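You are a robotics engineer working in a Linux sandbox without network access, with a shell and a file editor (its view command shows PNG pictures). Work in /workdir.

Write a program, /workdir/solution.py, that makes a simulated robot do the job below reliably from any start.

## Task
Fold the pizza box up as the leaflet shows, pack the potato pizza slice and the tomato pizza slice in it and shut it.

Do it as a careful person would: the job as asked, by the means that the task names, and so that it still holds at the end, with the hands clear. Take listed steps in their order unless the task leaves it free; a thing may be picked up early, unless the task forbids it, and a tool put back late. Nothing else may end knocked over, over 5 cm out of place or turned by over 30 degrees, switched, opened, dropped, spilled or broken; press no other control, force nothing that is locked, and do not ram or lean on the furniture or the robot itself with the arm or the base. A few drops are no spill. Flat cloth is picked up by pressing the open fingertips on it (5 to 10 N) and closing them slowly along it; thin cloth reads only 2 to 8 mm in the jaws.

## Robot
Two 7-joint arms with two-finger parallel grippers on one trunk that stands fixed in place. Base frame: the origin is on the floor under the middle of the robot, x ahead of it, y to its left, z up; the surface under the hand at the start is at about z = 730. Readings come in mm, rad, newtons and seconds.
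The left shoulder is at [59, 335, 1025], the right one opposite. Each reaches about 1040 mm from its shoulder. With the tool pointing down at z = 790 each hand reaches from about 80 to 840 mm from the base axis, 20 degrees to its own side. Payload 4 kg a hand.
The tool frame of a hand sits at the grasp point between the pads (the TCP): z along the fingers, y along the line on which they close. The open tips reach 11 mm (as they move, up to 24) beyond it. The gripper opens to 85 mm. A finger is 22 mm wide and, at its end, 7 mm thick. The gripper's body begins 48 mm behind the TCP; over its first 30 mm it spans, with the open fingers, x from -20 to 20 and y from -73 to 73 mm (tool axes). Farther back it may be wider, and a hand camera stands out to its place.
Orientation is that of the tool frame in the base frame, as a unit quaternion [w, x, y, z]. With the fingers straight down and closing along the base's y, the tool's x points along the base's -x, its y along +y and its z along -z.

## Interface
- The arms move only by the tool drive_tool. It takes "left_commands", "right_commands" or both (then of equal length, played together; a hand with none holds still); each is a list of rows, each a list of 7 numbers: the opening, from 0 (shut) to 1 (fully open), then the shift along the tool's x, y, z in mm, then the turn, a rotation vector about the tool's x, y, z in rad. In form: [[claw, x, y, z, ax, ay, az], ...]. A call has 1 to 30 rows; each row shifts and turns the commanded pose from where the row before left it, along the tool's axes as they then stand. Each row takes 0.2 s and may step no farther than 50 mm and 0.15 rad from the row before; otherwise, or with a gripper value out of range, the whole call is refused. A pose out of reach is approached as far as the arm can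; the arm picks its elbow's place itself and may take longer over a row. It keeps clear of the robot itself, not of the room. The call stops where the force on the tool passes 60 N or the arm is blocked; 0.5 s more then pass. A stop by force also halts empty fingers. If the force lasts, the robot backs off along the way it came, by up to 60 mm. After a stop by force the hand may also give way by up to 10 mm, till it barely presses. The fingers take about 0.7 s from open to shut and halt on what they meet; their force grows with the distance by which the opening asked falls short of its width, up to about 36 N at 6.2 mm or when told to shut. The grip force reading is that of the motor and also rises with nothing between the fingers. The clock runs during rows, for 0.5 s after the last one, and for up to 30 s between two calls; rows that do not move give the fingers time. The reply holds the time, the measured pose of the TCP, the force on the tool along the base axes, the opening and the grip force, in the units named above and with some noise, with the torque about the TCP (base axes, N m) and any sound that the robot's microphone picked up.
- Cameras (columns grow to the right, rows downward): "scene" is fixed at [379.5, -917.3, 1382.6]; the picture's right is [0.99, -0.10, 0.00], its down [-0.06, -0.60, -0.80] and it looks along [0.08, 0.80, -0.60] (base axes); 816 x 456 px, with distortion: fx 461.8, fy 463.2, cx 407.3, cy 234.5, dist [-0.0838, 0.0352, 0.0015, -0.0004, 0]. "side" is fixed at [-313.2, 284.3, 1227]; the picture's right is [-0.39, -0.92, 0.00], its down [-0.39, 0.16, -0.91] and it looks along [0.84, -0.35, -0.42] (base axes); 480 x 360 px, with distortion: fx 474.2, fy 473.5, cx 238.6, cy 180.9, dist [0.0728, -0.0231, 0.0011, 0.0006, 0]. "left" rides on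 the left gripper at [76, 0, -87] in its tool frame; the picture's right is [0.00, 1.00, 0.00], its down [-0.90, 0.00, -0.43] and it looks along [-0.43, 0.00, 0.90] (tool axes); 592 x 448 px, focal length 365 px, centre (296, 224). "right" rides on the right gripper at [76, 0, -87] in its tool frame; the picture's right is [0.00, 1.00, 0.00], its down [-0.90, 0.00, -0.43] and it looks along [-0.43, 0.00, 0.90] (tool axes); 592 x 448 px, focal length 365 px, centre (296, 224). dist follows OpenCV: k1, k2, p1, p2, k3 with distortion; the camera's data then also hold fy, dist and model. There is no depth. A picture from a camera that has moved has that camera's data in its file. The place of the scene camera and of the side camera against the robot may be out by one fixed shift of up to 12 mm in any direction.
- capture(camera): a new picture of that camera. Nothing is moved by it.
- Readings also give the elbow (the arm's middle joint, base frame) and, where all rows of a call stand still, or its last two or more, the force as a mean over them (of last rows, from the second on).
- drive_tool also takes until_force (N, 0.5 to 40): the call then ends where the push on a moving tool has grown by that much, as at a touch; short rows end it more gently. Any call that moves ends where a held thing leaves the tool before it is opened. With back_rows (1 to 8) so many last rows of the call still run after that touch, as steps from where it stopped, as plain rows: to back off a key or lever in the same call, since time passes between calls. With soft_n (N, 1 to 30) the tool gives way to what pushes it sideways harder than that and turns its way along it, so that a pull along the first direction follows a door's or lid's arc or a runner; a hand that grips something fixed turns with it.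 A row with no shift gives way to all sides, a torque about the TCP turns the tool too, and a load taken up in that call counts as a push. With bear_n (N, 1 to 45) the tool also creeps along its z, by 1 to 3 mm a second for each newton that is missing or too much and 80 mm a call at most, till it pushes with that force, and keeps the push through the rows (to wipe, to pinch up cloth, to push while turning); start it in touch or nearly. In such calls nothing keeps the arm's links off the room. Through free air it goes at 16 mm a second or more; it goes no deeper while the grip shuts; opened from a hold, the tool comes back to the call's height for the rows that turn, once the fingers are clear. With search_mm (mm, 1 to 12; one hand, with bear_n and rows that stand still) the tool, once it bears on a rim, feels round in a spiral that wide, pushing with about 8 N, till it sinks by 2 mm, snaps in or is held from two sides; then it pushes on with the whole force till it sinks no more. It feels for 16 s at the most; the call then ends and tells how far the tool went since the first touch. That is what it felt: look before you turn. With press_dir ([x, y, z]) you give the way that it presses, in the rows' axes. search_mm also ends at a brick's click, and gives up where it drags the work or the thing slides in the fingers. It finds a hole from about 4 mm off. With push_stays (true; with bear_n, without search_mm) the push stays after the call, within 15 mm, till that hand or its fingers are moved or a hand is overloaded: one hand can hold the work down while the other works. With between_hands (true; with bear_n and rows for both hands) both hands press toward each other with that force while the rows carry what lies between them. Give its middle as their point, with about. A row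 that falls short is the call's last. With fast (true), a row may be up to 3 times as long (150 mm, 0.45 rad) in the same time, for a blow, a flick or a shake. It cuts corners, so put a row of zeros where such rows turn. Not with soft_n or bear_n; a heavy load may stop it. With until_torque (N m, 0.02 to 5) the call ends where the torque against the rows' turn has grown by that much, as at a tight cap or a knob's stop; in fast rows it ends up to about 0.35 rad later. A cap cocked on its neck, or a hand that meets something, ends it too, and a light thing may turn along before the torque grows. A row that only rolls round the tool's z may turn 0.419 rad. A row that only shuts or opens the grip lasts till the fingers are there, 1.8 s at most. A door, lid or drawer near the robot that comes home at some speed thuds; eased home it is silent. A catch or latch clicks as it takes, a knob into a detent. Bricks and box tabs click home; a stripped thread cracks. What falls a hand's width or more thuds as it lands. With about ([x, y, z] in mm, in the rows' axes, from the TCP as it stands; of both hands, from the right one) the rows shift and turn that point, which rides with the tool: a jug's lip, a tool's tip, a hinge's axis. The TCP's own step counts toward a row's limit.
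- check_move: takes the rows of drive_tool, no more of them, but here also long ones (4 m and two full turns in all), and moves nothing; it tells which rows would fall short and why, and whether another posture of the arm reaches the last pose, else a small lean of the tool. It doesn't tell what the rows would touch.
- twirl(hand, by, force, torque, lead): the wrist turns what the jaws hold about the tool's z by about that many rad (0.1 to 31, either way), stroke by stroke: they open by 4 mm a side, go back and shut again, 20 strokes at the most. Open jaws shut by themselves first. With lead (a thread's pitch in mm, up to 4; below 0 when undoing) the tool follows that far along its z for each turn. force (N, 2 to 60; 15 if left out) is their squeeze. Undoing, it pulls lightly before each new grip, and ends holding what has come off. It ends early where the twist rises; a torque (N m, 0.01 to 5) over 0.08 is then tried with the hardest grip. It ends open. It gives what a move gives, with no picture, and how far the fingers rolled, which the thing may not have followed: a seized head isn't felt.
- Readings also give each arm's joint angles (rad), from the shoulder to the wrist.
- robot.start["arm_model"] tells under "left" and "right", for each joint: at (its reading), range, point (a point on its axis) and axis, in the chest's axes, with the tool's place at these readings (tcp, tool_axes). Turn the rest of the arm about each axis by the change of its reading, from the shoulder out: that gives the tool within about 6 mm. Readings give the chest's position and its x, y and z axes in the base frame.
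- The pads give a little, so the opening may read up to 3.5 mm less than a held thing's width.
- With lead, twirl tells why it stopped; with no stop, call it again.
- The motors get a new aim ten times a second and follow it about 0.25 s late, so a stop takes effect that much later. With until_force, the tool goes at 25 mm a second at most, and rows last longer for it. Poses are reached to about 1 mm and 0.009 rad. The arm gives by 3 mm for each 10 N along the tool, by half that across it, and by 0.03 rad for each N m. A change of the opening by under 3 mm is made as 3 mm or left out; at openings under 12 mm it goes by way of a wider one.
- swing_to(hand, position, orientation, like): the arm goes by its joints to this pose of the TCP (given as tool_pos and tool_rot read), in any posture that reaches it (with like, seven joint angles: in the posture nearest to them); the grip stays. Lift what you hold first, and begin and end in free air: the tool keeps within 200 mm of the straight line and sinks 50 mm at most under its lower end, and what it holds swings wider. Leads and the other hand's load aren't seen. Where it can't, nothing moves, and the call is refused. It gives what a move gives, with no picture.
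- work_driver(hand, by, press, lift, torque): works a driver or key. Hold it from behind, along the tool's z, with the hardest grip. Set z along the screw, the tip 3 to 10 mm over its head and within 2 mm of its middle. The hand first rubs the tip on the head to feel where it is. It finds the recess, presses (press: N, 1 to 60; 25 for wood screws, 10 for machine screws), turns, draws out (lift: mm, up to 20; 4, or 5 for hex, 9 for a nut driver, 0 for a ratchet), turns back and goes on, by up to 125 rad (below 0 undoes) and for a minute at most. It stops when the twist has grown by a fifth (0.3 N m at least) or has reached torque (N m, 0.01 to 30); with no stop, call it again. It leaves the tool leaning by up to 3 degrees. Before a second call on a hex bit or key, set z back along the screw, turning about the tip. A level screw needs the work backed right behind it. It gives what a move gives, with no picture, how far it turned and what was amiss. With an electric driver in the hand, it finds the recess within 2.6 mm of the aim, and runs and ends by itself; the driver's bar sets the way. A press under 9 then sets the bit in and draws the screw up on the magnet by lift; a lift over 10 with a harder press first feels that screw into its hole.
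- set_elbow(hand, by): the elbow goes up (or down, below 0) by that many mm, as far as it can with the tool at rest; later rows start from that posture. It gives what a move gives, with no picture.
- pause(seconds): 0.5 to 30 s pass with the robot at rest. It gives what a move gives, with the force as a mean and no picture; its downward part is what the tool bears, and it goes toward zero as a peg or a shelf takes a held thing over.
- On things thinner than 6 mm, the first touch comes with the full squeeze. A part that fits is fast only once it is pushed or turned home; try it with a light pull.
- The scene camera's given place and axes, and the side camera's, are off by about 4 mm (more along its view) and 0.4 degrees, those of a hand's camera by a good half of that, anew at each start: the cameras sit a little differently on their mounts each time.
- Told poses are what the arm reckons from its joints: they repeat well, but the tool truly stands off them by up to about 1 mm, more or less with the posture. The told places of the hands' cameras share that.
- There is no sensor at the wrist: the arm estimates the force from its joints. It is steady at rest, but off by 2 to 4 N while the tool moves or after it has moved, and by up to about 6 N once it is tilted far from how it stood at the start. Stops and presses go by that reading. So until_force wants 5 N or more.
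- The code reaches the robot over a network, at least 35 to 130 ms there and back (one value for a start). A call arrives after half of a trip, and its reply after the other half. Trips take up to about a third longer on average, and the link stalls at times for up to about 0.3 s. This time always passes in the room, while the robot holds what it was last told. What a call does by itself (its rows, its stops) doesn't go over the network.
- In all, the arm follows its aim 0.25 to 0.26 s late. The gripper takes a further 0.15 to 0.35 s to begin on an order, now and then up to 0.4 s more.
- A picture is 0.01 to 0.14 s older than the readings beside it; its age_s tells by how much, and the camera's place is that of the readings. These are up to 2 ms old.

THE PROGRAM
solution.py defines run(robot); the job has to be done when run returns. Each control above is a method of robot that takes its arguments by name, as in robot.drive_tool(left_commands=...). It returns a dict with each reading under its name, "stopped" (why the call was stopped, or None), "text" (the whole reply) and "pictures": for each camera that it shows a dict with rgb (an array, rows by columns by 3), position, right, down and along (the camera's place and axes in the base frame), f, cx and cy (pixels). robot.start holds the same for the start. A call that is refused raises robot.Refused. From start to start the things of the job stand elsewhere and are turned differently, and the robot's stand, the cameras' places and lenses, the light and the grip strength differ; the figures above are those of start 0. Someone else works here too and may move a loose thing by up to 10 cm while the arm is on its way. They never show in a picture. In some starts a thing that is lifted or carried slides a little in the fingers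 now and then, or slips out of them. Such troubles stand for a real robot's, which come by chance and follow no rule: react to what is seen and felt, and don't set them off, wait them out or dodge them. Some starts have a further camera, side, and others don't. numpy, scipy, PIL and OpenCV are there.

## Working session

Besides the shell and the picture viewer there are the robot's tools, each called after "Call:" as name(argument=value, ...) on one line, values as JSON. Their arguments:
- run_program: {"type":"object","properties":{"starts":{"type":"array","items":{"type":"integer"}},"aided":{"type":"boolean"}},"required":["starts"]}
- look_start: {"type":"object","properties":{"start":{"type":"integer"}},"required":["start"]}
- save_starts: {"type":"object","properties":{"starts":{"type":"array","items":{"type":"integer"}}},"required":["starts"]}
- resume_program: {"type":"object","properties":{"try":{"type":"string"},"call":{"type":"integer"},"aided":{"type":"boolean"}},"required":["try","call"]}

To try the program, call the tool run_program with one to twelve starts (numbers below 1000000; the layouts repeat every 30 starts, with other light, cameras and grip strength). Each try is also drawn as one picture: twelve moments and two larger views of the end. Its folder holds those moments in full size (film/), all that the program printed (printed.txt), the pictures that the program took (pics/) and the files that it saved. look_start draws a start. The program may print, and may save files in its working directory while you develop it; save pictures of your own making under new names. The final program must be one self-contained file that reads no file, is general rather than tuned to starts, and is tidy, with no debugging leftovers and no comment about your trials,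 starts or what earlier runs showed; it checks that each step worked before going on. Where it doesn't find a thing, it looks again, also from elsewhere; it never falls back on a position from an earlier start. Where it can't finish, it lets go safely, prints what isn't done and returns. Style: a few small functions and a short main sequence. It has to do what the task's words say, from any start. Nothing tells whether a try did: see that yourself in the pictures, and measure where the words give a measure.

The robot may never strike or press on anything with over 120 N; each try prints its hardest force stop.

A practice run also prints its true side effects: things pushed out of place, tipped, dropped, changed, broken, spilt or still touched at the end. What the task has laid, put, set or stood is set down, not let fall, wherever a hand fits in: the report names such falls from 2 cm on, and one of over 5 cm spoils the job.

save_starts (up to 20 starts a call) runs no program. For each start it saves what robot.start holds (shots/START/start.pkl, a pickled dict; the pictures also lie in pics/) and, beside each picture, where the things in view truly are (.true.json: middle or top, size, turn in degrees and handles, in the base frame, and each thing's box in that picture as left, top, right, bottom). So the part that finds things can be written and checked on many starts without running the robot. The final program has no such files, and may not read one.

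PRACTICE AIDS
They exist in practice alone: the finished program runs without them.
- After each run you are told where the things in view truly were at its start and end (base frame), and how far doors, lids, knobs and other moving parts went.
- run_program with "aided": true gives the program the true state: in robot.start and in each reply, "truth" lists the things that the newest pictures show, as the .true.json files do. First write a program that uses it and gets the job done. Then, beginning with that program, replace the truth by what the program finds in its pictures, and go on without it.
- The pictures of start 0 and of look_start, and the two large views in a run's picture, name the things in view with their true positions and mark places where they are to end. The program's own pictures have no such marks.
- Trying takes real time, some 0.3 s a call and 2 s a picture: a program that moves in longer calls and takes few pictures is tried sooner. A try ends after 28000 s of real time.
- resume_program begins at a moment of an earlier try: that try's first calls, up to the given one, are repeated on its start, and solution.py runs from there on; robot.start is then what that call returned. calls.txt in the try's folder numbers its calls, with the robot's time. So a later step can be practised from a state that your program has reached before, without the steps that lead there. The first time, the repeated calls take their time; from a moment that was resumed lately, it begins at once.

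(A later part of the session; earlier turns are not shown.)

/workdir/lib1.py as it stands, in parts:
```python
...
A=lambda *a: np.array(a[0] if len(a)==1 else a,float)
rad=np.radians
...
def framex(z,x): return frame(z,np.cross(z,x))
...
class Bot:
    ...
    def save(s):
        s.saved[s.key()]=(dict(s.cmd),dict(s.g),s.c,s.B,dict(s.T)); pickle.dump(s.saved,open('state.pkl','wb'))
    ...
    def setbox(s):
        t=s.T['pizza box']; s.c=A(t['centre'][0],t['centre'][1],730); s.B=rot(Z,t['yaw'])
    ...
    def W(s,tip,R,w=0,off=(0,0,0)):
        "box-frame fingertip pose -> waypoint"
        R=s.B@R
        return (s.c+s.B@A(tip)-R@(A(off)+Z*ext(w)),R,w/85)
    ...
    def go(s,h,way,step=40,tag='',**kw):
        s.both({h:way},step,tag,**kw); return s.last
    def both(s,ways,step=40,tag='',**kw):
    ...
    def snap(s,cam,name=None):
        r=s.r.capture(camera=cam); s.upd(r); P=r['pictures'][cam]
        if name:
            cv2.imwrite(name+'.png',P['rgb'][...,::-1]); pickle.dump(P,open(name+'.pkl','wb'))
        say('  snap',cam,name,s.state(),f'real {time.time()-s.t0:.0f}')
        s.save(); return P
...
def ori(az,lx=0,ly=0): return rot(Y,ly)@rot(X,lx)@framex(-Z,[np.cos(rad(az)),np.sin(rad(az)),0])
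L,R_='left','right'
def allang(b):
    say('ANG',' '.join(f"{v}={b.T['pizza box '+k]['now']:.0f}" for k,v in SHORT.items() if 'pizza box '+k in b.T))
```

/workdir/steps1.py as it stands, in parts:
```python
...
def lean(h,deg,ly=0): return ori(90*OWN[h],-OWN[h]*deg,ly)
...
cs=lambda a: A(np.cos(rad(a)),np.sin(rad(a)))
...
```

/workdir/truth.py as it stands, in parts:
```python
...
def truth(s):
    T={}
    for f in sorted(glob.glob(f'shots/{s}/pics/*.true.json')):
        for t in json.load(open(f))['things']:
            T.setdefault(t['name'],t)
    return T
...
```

Call:
resume_program(try="028_start8", call=77, aided=true)

```text
start 8: the program ran to its end; ended at 173 s after 12 calls; force stops 0; side effects: pizza box front is still touched; pizza box roll is still touched; pizza box inner is still touched; picture: runs/029_start8/film.png
truly, at the start (base frame, mm): pizza box middle [477.0, -117.0, 731.0], turned 177.0 degrees; potato pizza slice middle [441.0, 232.0, 754.0], turned -17.0 degrees; pizza box inside top [477.0, -119.0, 733.0], turned 177.0 degrees; tomato pizza slice middle [526.0, 202.0, 754.0], turned -22.0 degrees; small serving board middle [483.0, 217.0, 736.0], turned -19.0 degrees; pizza box inner wall middle [486.0, 56.0, 731.0], turned to 0.0 degrees (shut 90.0, open 0.0); pizza box left side middle [588.0, -123.0, 731.0], turned to 0.0 degrees (shut 90.0, open 0.0); pizza box back wall middle [471.0, -234.0, 731.0], turned to -0.0 degrees (shut 90.0, open 0.0); pizza box left back ear middle [582.0, -239.0, 731.0], turned to 0.0 degrees (shut 90.0, open 0.0); pizza box wall top middle [484.0, 28.0, 731.0], turned to -0.0 degrees (shut 90.0, open 0.0); pizza box front wall middle [483.0, 0.0, 731.0], turned to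 -0.0 degrees (shut 90.0, open 0.0); pizza box right side middle [365.0, -111.0, 731.0], turned to 0.0 degrees (shut 90.0, open 0.0); pizza box left front ear middle [594.0, -5.0, 731.0], turned to -0.0 degrees (shut 90.0, open 0.0); pizza box right back ear middle [360.0, -228.0, 731.0], turned to 0.0 degrees (shut 90.0, open 0.0); pizza box lid middle [465.0, -345.0, 731.0], turned to 0.0 degrees (shut 90.0, open 0.0); pizza box right front ear middle [371.0, 6.0, 731.0], turned to -0.0 degrees (shut 90.0, open 0.0)
truly, at the end (base frame, mm): pizza box middle [478.0, -129.0, 732.0], turned 177.0 degrees; potato pizza slice middle [441.0, 232.0, 754.0], turned -17.0 degrees; pizza box inside top [478.0, -130.0, 733.0], turned 177.0 degrees; tomato pizza slice middle [526.0, 202.0, 754.0], turned -22.0 degrees; pizza box front wall middle [484.0, -26.0, 754.0], turned to 62.1 degrees (shut 90.0, open 0.0); pizza box inner wall middle [483.0, -39.0, 788.0], turned to 76.9 degrees (shut 90.0, open 0.0); pizza box wall top middle [484.0, -14.0, 780.0], turned to 30.2 degrees (shut 90.0, open 0.0); pizza box left front ear middle [545.0, -41.0, 761.0], turned to 84.4 degrees (shut 90.0, open 0.0); pizza box right front ear middle [422.0, -35.0, 761.0], turned to 85.2 degrees (shut 90.0, open 0.0); pizza box right back ear middle [411.0, -216.0, 761.0], turned to 86.0 degrees (shut 90.0, open 0.0); pizza box left back ear middle [536.0, -224.0, 760.0], turned to 83.0 degrees (shut 90.0, open 0.0); pizza box back wall middle [472.0, -245.0, 732.0], turned to 0.1 degrees (shut 90.0, open 0.0); pizza box left side middle [569.0, -133.0, 757.0], turned to 81.2 degrees (shut 90.0, open 0.0); pizza box right side middle [388.0, -124.0, 757.0], turned to 81.0 degrees (shut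 90.0, open 0.0); pizza box lid middle [467.0, -357.0, 731.0], turned to -0.0 degrees (shut 90.0, open 0.0); pizza box right lid wing middle [365.0, -355.0, 732.0], turned to 0.1 degrees (shut 90.0, open 0.0)
truly, parts that move: pizza box inner wall turns from 90 (shut) to 0 (open) degrees: 0 at the start, 0 to 140.4 on the way, 76.9 at the end; pizza box left side turns from 90 (shut) to 0 (open) degrees: 0 at the start, 0 to 92 on the way, 81.2 at the end; pizza box back wall turns from 90 (shut) to 0 (open) degrees: -0 at the start, -1.1 to 2.4 on the way, 0.1 at the end; pizza box left back ear turns from 90 (shut) to 0 (open) degrees: 0 at the start, 0 to 85.5 on the way, 83 at the end; pizza box wall top turns from 90 (shut) to 0 (open) degrees: -0 at the start, -0 to 58.6 on the way, 30.2 at the end; pizza box front wall turns from 90 (shut) to 0 (open) degrees: -0 at the start, -0 to 90.7 on the way, 62.1 at the end; pizza box right side turns from 90 (shut) to 0 (open) degrees: 0 at the start, 0 to 92 on the way, 81 at the end; pizza box left front ear turns from 90 (shut) to 0 (open) degrees: -0 at the start, -0 to 90.2 on the way, 84.4 at the end
```

```bash
cd /workdir && ./lg
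```

```text
resumed from /workdir/runs/028_start8/state.pkl
[157.5] deep L t(-2,-83,16) e(-1,0,4) F(0,0,8) w20.7 |0,0,1 y177 IW=134 FW=90 WT=25 LFE=90 RFE=90 RBE=88 LBE=85 LS=92 RS=92
[159.6] shut L t(-1,-89,14) e(-1,-1,2) F(-0,-1,5) w13.3 |0,-2,1 y177 IW=129 WT=43 RBE=86 LBE=83
[161.8] loose L t(-1,-88,8) e(-1,-0,0) F(0,2,2) w19.9 |0,-2,1 y177 IW=128 WT=40
[163.9] shut L t(-1,-91,7) e(-1,-3,-1) F(1,-4,0) w9.4 |0,-2,1 y177 IW=123 WT=56
[165.3] Roff R t(1,96,82) e(1,-0,2) F(0,1,1) w65.1 |1,1,2 y177 tilt1 IW=122 WT=57
[166.8] tilt L t(-4,-85,13) e(-4,1,6) F(0,-4,8) w13.3 da3 |-2,5,5 y177 tilt2 IW=121 WT=59 BW=2
[167.8] untilt L t(0,-88,7) e(0,-0,-1) F(1,-0,-2) w9.4 |2,1,4 y177 tilt1 BW=-1
[169.3] loose L t(-1,-88,7) e(-1,-1,-1) F(0,-1,-1) w20.7 |1,-5,2 y177 IW=119 FW=90 WT=45 BW=-0 LS=90 RS=90
[171.5] shut L t(-0,-89,7) e(-1,-1,-1) F(0,-1,-1) w9.4 |1,0,2 y177 tilt1 IW=122 FW=91 WT=58
[173.1] open L t(-0,-88,7) e(-0,-1,-1) F(1,-1,-1) w50.3 |1,2,2 y177 FW=62 IW=77 WT=30 LFE=84 RFE=85 LS=81 RS=81
ANG LS=81 RS=81 LFE=84 RFE=85 LBE=83 RBE=86 FW=62 WT=30 IW=77 BW=0 LID=-0 LW=0 RW=0
15:02
```

```bash
cd /workdir && cat > main1.py <<'E'
def run(robot):
    b=Bot(robot); b.setbox()
    M=lambda v,z,w,ly=0: b.W((0,-91.5-v,z),ori(180,0,ly),w)
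    b.go(L,[M(-6,30,20)]*3+[M(-8,22,20,-5),M(-8,14,20,-15)],5,tag='deep')
    b.go(L,[M(-4,14,0,-15)]*5,tag='shut')
    b.go(L,[M(-4,14,18,-15)]*3+[M(-4,9,18,-15)],tag='loose')
    b.go(L,[M(-3.5,9,0,-15)]*5,tag='shut')
    P=lambda z: b.W((50,-87,z),ori(90,-10,30),0)
    b.go(R_,[b.W((0,96,80),lean(R_,0),66),b.W((50,20,90),ori(90,-10,30),0),P(85),P(66)],25,tag='Roff')
    b.go(L,[M(-3.5,9,9,-15)]*5,tag='light')
    for z in (58,54,50,46,42): b.go(R_,[P(z)],2,tag='press')
    b.go(L,[M(-3.5,9,40,-15)]*5,tag='open')
    b.go(R_,[P(90)],10,tag='up')
    b.go(L,[M(-3.5,90,40,0)],tag='up')
    b.snap('left','l'); b.snap('scene','s'); allang(b)
E
cat lib1.py steps1.py main1.py > solution.py
```

```text
(no output)
```

Call:
resume_program(try="028_start8", call=77, aided=true)

```text
start 8: the program ran to its end; ended at 178 s after 16 calls; force stops 0; side effects: none; picture: runs/030_start8/film.png
truly, at the start (base frame, mm): pizza box middle [477.0, -117.0, 731.0], turned 177.0 degrees; potato pizza slice middle [441.0, 232.0, 754.0], turned -17.0 degrees; pizza box inside top [477.0, -119.0, 733.0], turned 177.0 degrees; tomato pizza slice middle [526.0, 202.0, 754.0], turned -22.0 degrees; small serving board middle [483.0, 217.0, 736.0], turned -19.0 degrees; pizza box inner wall middle [486.0, 56.0, 731.0], turned to 0.0 degrees (shut 90.0, open 0.0); pizza box left side middle [588.0, -123.0, 731.0], turned to 0.0 degrees (shut 90.0, open 0.0); pizza box back wall middle [471.0, -234.0, 731.0], turned to -0.0 degrees (shut 90.0, open 0.0); pizza box left back ear middle [582.0, -239.0, 731.0], turned to 0.0 degrees (shut 90.0, open 0.0); pizza box wall top middle [484.0, 28.0, 731.0], turned to -0.0 degrees (shut 90.0, open 0.0); pizza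 box front wall middle [483.0, 0.0, 731.0], turned to -0.0 degrees (shut 90.0, open 0.0); pizza box right side middle [365.0, -111.0, 731.0], turned to 0.0 degrees (shut 90.0, open 0.0); pizza box left front ear middle [594.0, -5.0, 731.0], turned to -0.0 degrees (shut 90.0, open 0.0); pizza box right back ear middle [360.0, -228.0, 731.0], turned to 0.0 degrees (shut 90.0, open 0.0); pizza box lid middle [465.0, -345.0, 731.0], turned to 0.0 degrees (shut 90.0, open 0.0); pizza box right front ear middle [371.0, 6.0, 731.0], turned to -0.0 degrees (shut 90.0, open 0.0)
truly, at the end (base frame, mm): pizza box middle [478.0, -126.0, 732.0], turned 177.0 degrees; potato pizza slice middle [441.0, 232.0, 754.0], turned -17.0 degrees; pizza box inside top [478.0, -128.0, 733.0], turned 177.0 degrees; tomato pizza slice middle [526.0, 202.0, 754.0], turned -22.0 degrees; pizza box wall top middle [482.0, -38.0, 782.0], turned to 78.9 degrees (shut 90.0, open 0.0); pizza box inner wall middle [482.0, -42.0, 758.0], turned to 100.1 degrees (shut 90.0, open 0.0); pizza box front wall middle [483.0, -34.0, 757.0], turned to 89.5 degrees (shut 90.0, open 0.0); pizza box right front ear middle [425.0, -35.0, 757.0], turned to 89.6 degrees (shut 90.0, open 0.0); pizza box left front ear middle [540.0, -41.0, 757.0], turned to 89.6 degrees (shut 90.0, open 0.0); pizza box right side middle [391.0, -122.0, 757.0], turned to 88.8 degrees (shut 90.0, open 0.0); pizza box left side middle [565.0, -131.0, 757.0], turned to 88.8 degrees (shut 90.0, open 0.0); pizza box right back ear middle [414.0, -214.0, 757.0], turned to 85.4 degrees (shut 90.0, open 0.0); pizza box left back ear middle [533.0, -221.0, 757.0], turned to 82.3 degrees (shut 90.0, open 0.0); pizza box back wall middle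 [472.0, -243.0, 732.0], turned to -0.2 degrees (shut 90.0, open 0.0); small serving board middle [483.0, 217.0, 736.0], turned -19.0 degrees; pizza box leaflet middle [809.0, -71.0, 863.0], turned -77.0 degrees
truly, parts that move: pizza box inner wall turns from 90 (shut) to 0 (open) degrees: 0 at the start, 0 to 134.7 on the way, 100.1 at the end; pizza box left side turns from 90 (shut) to 0 (open) degrees: 0 at the start, 0 to 92 on the way, 88.8 at the end; pizza box back wall turns from 90 (shut) to 0 (open) degrees: -0 at the start, -1 to 0.1 on the way, -0.2 at the end; pizza box left back ear turns from 90 (shut) to 0 (open) degrees: 0 at the start, 0 to 84.8 on the way, 82.3 at the end; pizza box wall top turns from 90 (shut) to 0 (open) degrees: -0 at the start, -0 to 80.4 on the way, 78.9 at the end; pizza box front wall turns from 90 (shut) to 0 (open) degrees: -0 at the start, -0 to 90.7 on the way, 89.5 at the end; pizza box right side turns from 90 (shut) to 0 (open) degrees: 0 at the start, 0 to 92 on the way, 88.8 at the end; pizza box left front ear turns from 90 (shut) to 0 (open) degrees: -0 at the start, -0 to 89.6 on the way, 89.6 at the end
```

```bash
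cd /workdir && ./lg
```

```text
resumed from /workdir/runs/028_start8/state.pkl
[157.5] deep L t(-1,-83,18) e(-1,0,4) F(-1,0,6) w20.7 |0,0,1 y177 IW=134 WT=26 FW=90 RBE=88 LBE=85 LS=92 RS=92
[159.6] shut L t(-0,-88,15) e(-0,-1,2) F(-0,-2,3) w12.9 |0,-2,1 y177 IW=128 WT=45 RBE=86 LBE=83
[161.3] loose L t(-1,-87,10) e(-1,1,1) F(-1,0,3) w18.7 |0,-2,1 y177 WT=40
[163.3] shut L t(-1,-91,9) e(-1,-3,0) F(-0,-3,2) w9.4 |0,-2,1 y177 IW=124 WT=56
[167.0] Roff R t(49,-87,68) e(-1,-0,2) F(1,0,0) w0.0 |1,0,3 y177 tilt1 IW=122 WT=57 RBE=85 BW=-1
[168.6] light L t(-0,-89,9) e(-1,-1,-0) F(-0,-1,-1) w10.5 |1,-1,2 y177 IW=123 WT=54 RS=90 LS=90
[169.9] press R t(49,-86,60) e(-1,1,2) F(0,0,2) w0.0 |1,-1,2 y177 IW=121 WT=56
[170.9] press R t(49,-87,58) e(-1,0,4) F(-0,-1,6) w0.0 |1,-1,2 y177
[171.8] press R t(49,-87,57) e(-1,0,7) F(1,0,12) w0.0 |1,-1,2 y177 WT=58
[172.9] press R t(49,-87,57) e(-1,1,10) F(3,1,21) w0.0 |1,-1,2 y177 IW=117 WT=62 RS=88 LS=88
[173.9] press R t(49,-86,55) e(-1,1,13) F(5,2,26) w0.0 |1,-1,2 y177 IW=100 WT=80 heard: click, click
[175.4] open L t(-1,-89,9) e(-0,-1,-0) F(-2,-1,-1) w40.6 |1,-1,2 y177
[177.0] up R t(50,-87,92) e(0,0,2) F(1,-0,1) w0.0 |1,-1,2 y177 FW=90 WT=79
[178.1] up L t(-5,-93,87) e(-6,-5,-3) F(-11,-3,-6) w40.6 |1,-1,2 y177
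ANG LS=89 RS=89 LFE=90 RFE=90 LBE=82 RBE=85 FW=90 WT=79 IW=100 BW=-0 LID=0 LW=0 RW=0 FL=0
15:04
```

```bash
cd /workdir && cat rect.py | head -40; python3 - <<'E'
from truth import truth
import json
T=truth(0)
for k in ('pizza box leaflet','small serving board','potato pizza slice','pizza box','pizza box inside'): print(T.get(k))
print(list(T))
E
python3 - <<'E'
from PIL import Image
W=Image.new('RGB',(816*2,456*2))
for k,s in enumerate((5,16,12,29)):
    W.paste(Image.open(f'/workdir/shots/{s}/pics/000_scene.png'),(k%2*816,k//2*456))
W.save('/workdir/v/m.png')
E
```

```text
import numpy as np, cv2, pickle
def proj(P,X):
    d=X-P['position']; z=d@P['along']; x=d@P['right']/z; y=d@P['down']/z
    if 'dist' in P:
        k1,k2,p1,p2,k3=P['dist']; r=x*x+y*y; s=1+k1*r+k2*r*r+k3*r**3
        x,y=x*s+2*p1*x*y+p2*(r+2*x*x), y*s+p1*(r+2*y*y)+2*p2*x*y
    return np.stack([P['f']*x+P['cx'],P.get('fy',P['f'])*y+P['cy']],-1)
def rect(P,c,yaw,x0,x1,y0,y1,sc,z=733):
    u,v=np.meshgrid(np.arange(x0,x1,1/sc),np.arange(y1,y0,-1/sc))
    a=np.radians(yaw)
    X=np.stack([c[0]+u*np.cos(a)-v*np.sin(a),c[1]+u*np.sin(a)+v*np.cos(a),u*0+z],-1)
    m=proj(P,X).astype(np.float32)
    im=cv2.remap(P['rgb'],m[...,0],m[...,1],cv2.INTER_CUBIC)[...,::-1].copy()
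    return im
def grid(im,x0,x1,y0,y1,sc,st=20):
    o=im.copy()
    for x in range(int(np.ceil(x0/st))*st,x1,st):
        cv2.line(o,(int((x-x0)*sc),0),(int((x-x0)*sc),im.shape[0]),(255,0,0),1); cv2.putText(im,str(x),(int((x-x0)*sc)+2,12),0,.4,(0,0,255))
    for y in range(int(np.ceil(y0/st))*st,y1,st):
        cv2.line(o,(0,int((y1-y)*sc)),(im.shape[1],int((y1-y)*sc)),(255,0,0),1); cv2.putText(im,str(y),(0,int((y1-y)*sc)-2),0,.4,(0,0,255))
    return cv2.addWeighted(im,.8,o,.2,0)
if __name__=='__main__':
    for i,b in [(1,(-150,150,-220,20)),(2,(-150,150,70,380))]:
        P=pickle.load(open(f'runs/003_start0/blank{i}.pkl','rb'))
        cv2.imwrite(f'v/r{i}.png',grid(rect(P,(398.4,-179.4),-148.7,*b,4),*b,4))
{'name': 'pizza box leaflet', 'centre': [751.0, -258.0, 863.0], 'size': [420.0, 193.0, 265.0], 'yaw': -73.0, 'tilt': 0, 'foot_top_z': [730.0, 995.0], 'box': [0, 209, 115, 396]}
{'name': 'small serving board', 'centre': [427.0, 145.0, 736.0], 'size': [165.0, 165.0, 12.0], 'yaw': -47.0, 'tilt': 0, 'foot_top_z': [730.0, 742.0], 'box': [119, 0, 370, 162]}
{'name': 'potato pizza slice', 'centre': [396.0, 178.0, 754.0], 'size': [52.0, 130.0, 24.0], 'yaw': -45.0, 'tilt': 0, 'foot_top_z': [742.0, 766.0], 'box': [237, 0, 352, 79]}
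{'name': 'pizza box', 'centre': [398.0, -179.0, 731.0], 'size': [173.0, 183.0, 3.0], 'yaw': -149.0, 'tilt': 0, 'foot_top_z': [730.0, 733.0], 'box': [0, 1, 33, 65]}
{'name': 'pizza box inside', 'top': [399.0, -180.0, 733.0], 'size': [146.0, 146.0], 'yaw': -149.0}
['pizza box', 'potato pizza slice', 'pizza box inside', 'tomato pizza slice', 'pizza box left back ear', 'pizza box back wall', 'small serving board', 'pizza box left side', 'pizza box leaflet', 'pizza box left lid wing', 'pizza box lid', 'pizza box right back ear', 'pizza box right side', 'pizza box left front ear', 'pizza box front wall', 'pizza box right lid wing']
```

View /workdir/v/m.png

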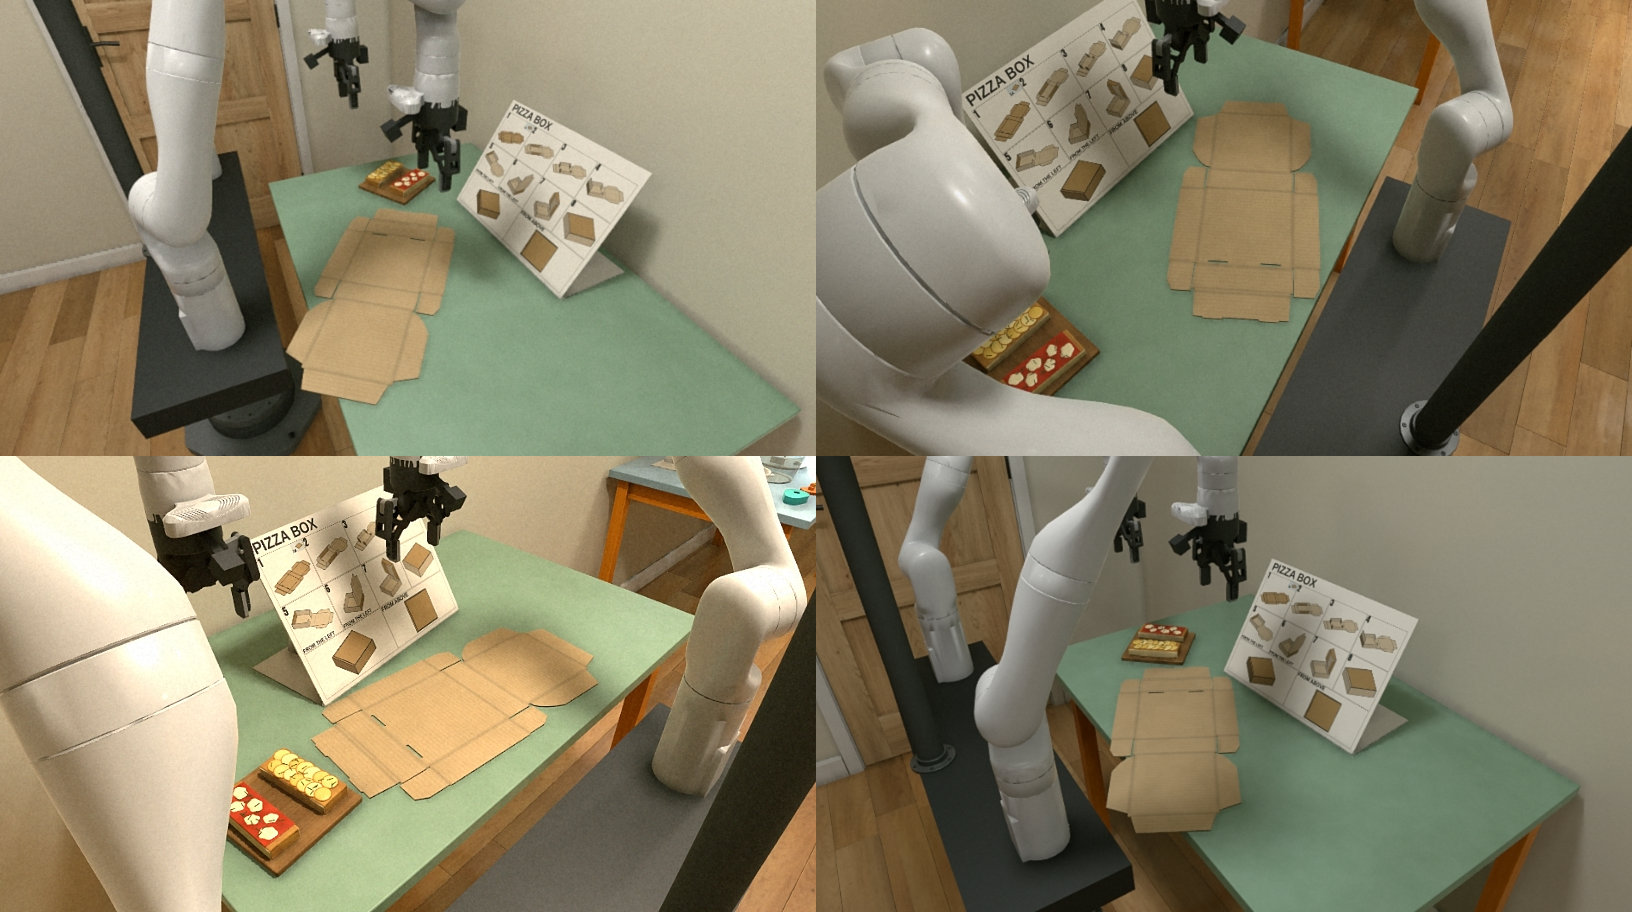

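```bash
cd /workdir && cat >> steps1.py <<'E'
def lidframe(bw,ld):
    d=bw+ld; H=A(0,91.5,1.3)+50.5*A(0,*cs(bw)); return H,A(0,*cs(d)),A(0,*cs(d+90))
def lid_up(b):
    b.setbox()
    K=lambda a,w,l: b.W((0,91.5+a[0],a[1]),ori(180,-l),w,(0,w/2,0))
    H=lean(L,25)
    b.go(R_,[b.W((40,150,160),lean(R_,0)),b.W((0,300,120),ori(135),70)])
    b.both({L:[b.W((0,-70,120),ori(225)),b.W((0,0,80),H),b.W((0,0,10),H)],R_:[K((273,80),70,4),K((273,5),70,4)]})
    b.both({L:[b.W((0,-2,-12),H)],R_:[K((271,-0.7),70,4)]*5+[K((261,-0.5),70,4)]},4.5,tag='load')
    def arc(a):
        f=rad(min(40,1.2*a)); return (np.sqrt(50.5**2+215**2+2*50.5*215*np.cos(f))-4)*cs(a)
    b.go(R_,[K(arc(a),70,4) for a in (0.5,1,2,4,6,9,12)],15,tag='a12')
    b.go(R_,[K(arc(a),70,l) for a,l in ((16,8),(20,12),(25,15),(30,15))],25,tag='a30')
    b.go(R_,[K(arc(a),70,15) for a in (35,40,45,50)],25,tag='a50')
    b.go(R_,[K(r*cs(a),w,l) for a,r,w,l in ((56,248,65,12),(62,244,55,9),(68,239,45,6),(73,235,30,3),(77,233,16,0))],25,tag='a77')
    b.go(R_,[K(233*cs(77)-A(1.3,0),0,0)]*4,tag='pinch'); b.snap('right','r0')
    def G(bw,ld,w=0,s=193):
        H,al,n=lidframe(bw,ld); return b.W(H+s*al,ori(180,bw+ld-90),w)
    b.go(R_,[G(60,30),G(75,15),G(85,8),G(91,5),G(91,5),G(91,5)],20,tag='up')
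    b.go(R_,[G(80,5),G(65,8),G(52,12)]+[G(52,12,70)]*4+[G(52,12,70,260)],30,tag='down')
def wing(b,sx,bw,ld,ln=22,top=146):
    H,al,n=lidframe(bw,ld)
    def G(t,w,up=0,r=31):
        ra=sx*X*np.cos(rad(t))+n*np.sin(rad(t)); a=al*np.cos(rad(ln))+ra*np.sin(rad(ln))
        return b.W(H+sx*82*X+al*134+ra*r+a*up,framex(-a,ra),w)
    b.go(R_,[G(0,80,110)],tag='above')
    b.go(R_,[G(0,80)]+[G(0,0)]*6,25,tag='pinch'); b.snap('right',f'w{sx}')
    b.go(R_,[G(t,0) for t in np.linspace(0,90,13)],tag='t90')
    b.go(R_,[G(t,0) for t in np.linspace(90,top,9)]+[G(top,0)]*15,tag='top'); b.snap('right',f'x{sx}')
    b.go(R_,[G(t,0) for t in np.linspace(top,88,9)]+[G(88,30)]*3+[G(88,30,110)],tag='open')
def flap(b,bw,ld,top=110):
    def G(bw,ld,t,w,r=14):
        H,al,n=lidframe(bw,ld); return b.W(H+173*al+r*A(0,*cs(bw+ld+t)),ori(180,bw+ld+t-90),w)
    b.go(R_,[G(bw,ld,0,70,110)],tag='above')
    b.go(R_,[G(bw,ld,0,70)]+[G(bw,ld,0,0)]*6,25,tag='pinch')
    b.go(R_,[G(bw-18*t/top,ld-6*t/top,t,0) for t in np.linspace(0,top,13)]+[G(bw-18,ld-6,top,0)]*10,tag='top')
    b.go(R_,[G(bw-5,ld,t,0) for t in (top-15,top-30,top*.55)]+[G(bw-5,ld,top*.55,40)]*3+[G(bw-5,ld,top*.55,40,100)],tag='open')
E
cat > main1.py <<'E'
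def run(robot):
    b=Bot(robot)
    lid_up(b); b.snap('scene','s0'); allang(b)
    bw,ld=b.T['pizza box back wall']['now'],b.T['pizza box lid']['now']
    b.setbox()
    wing(b,-1,bw,ld); allang(b)
    wing(b,1,bw,ld); b.snap('scene','s1'); allang(b)
    flap(b,bw,ld)
    b.snap('right','r'); b.snap('scene','s2'); allang(b)
E
cat lib1.py steps1.py main1.py > solution.py; tail -5 runs/030_start8/calls.txt
```

```text
89 175.4 s drive_tool
90 177.0 s drive_tool
91 178.1 s drive_tool
92 178.2 s capture
93 178.3 s capture
```

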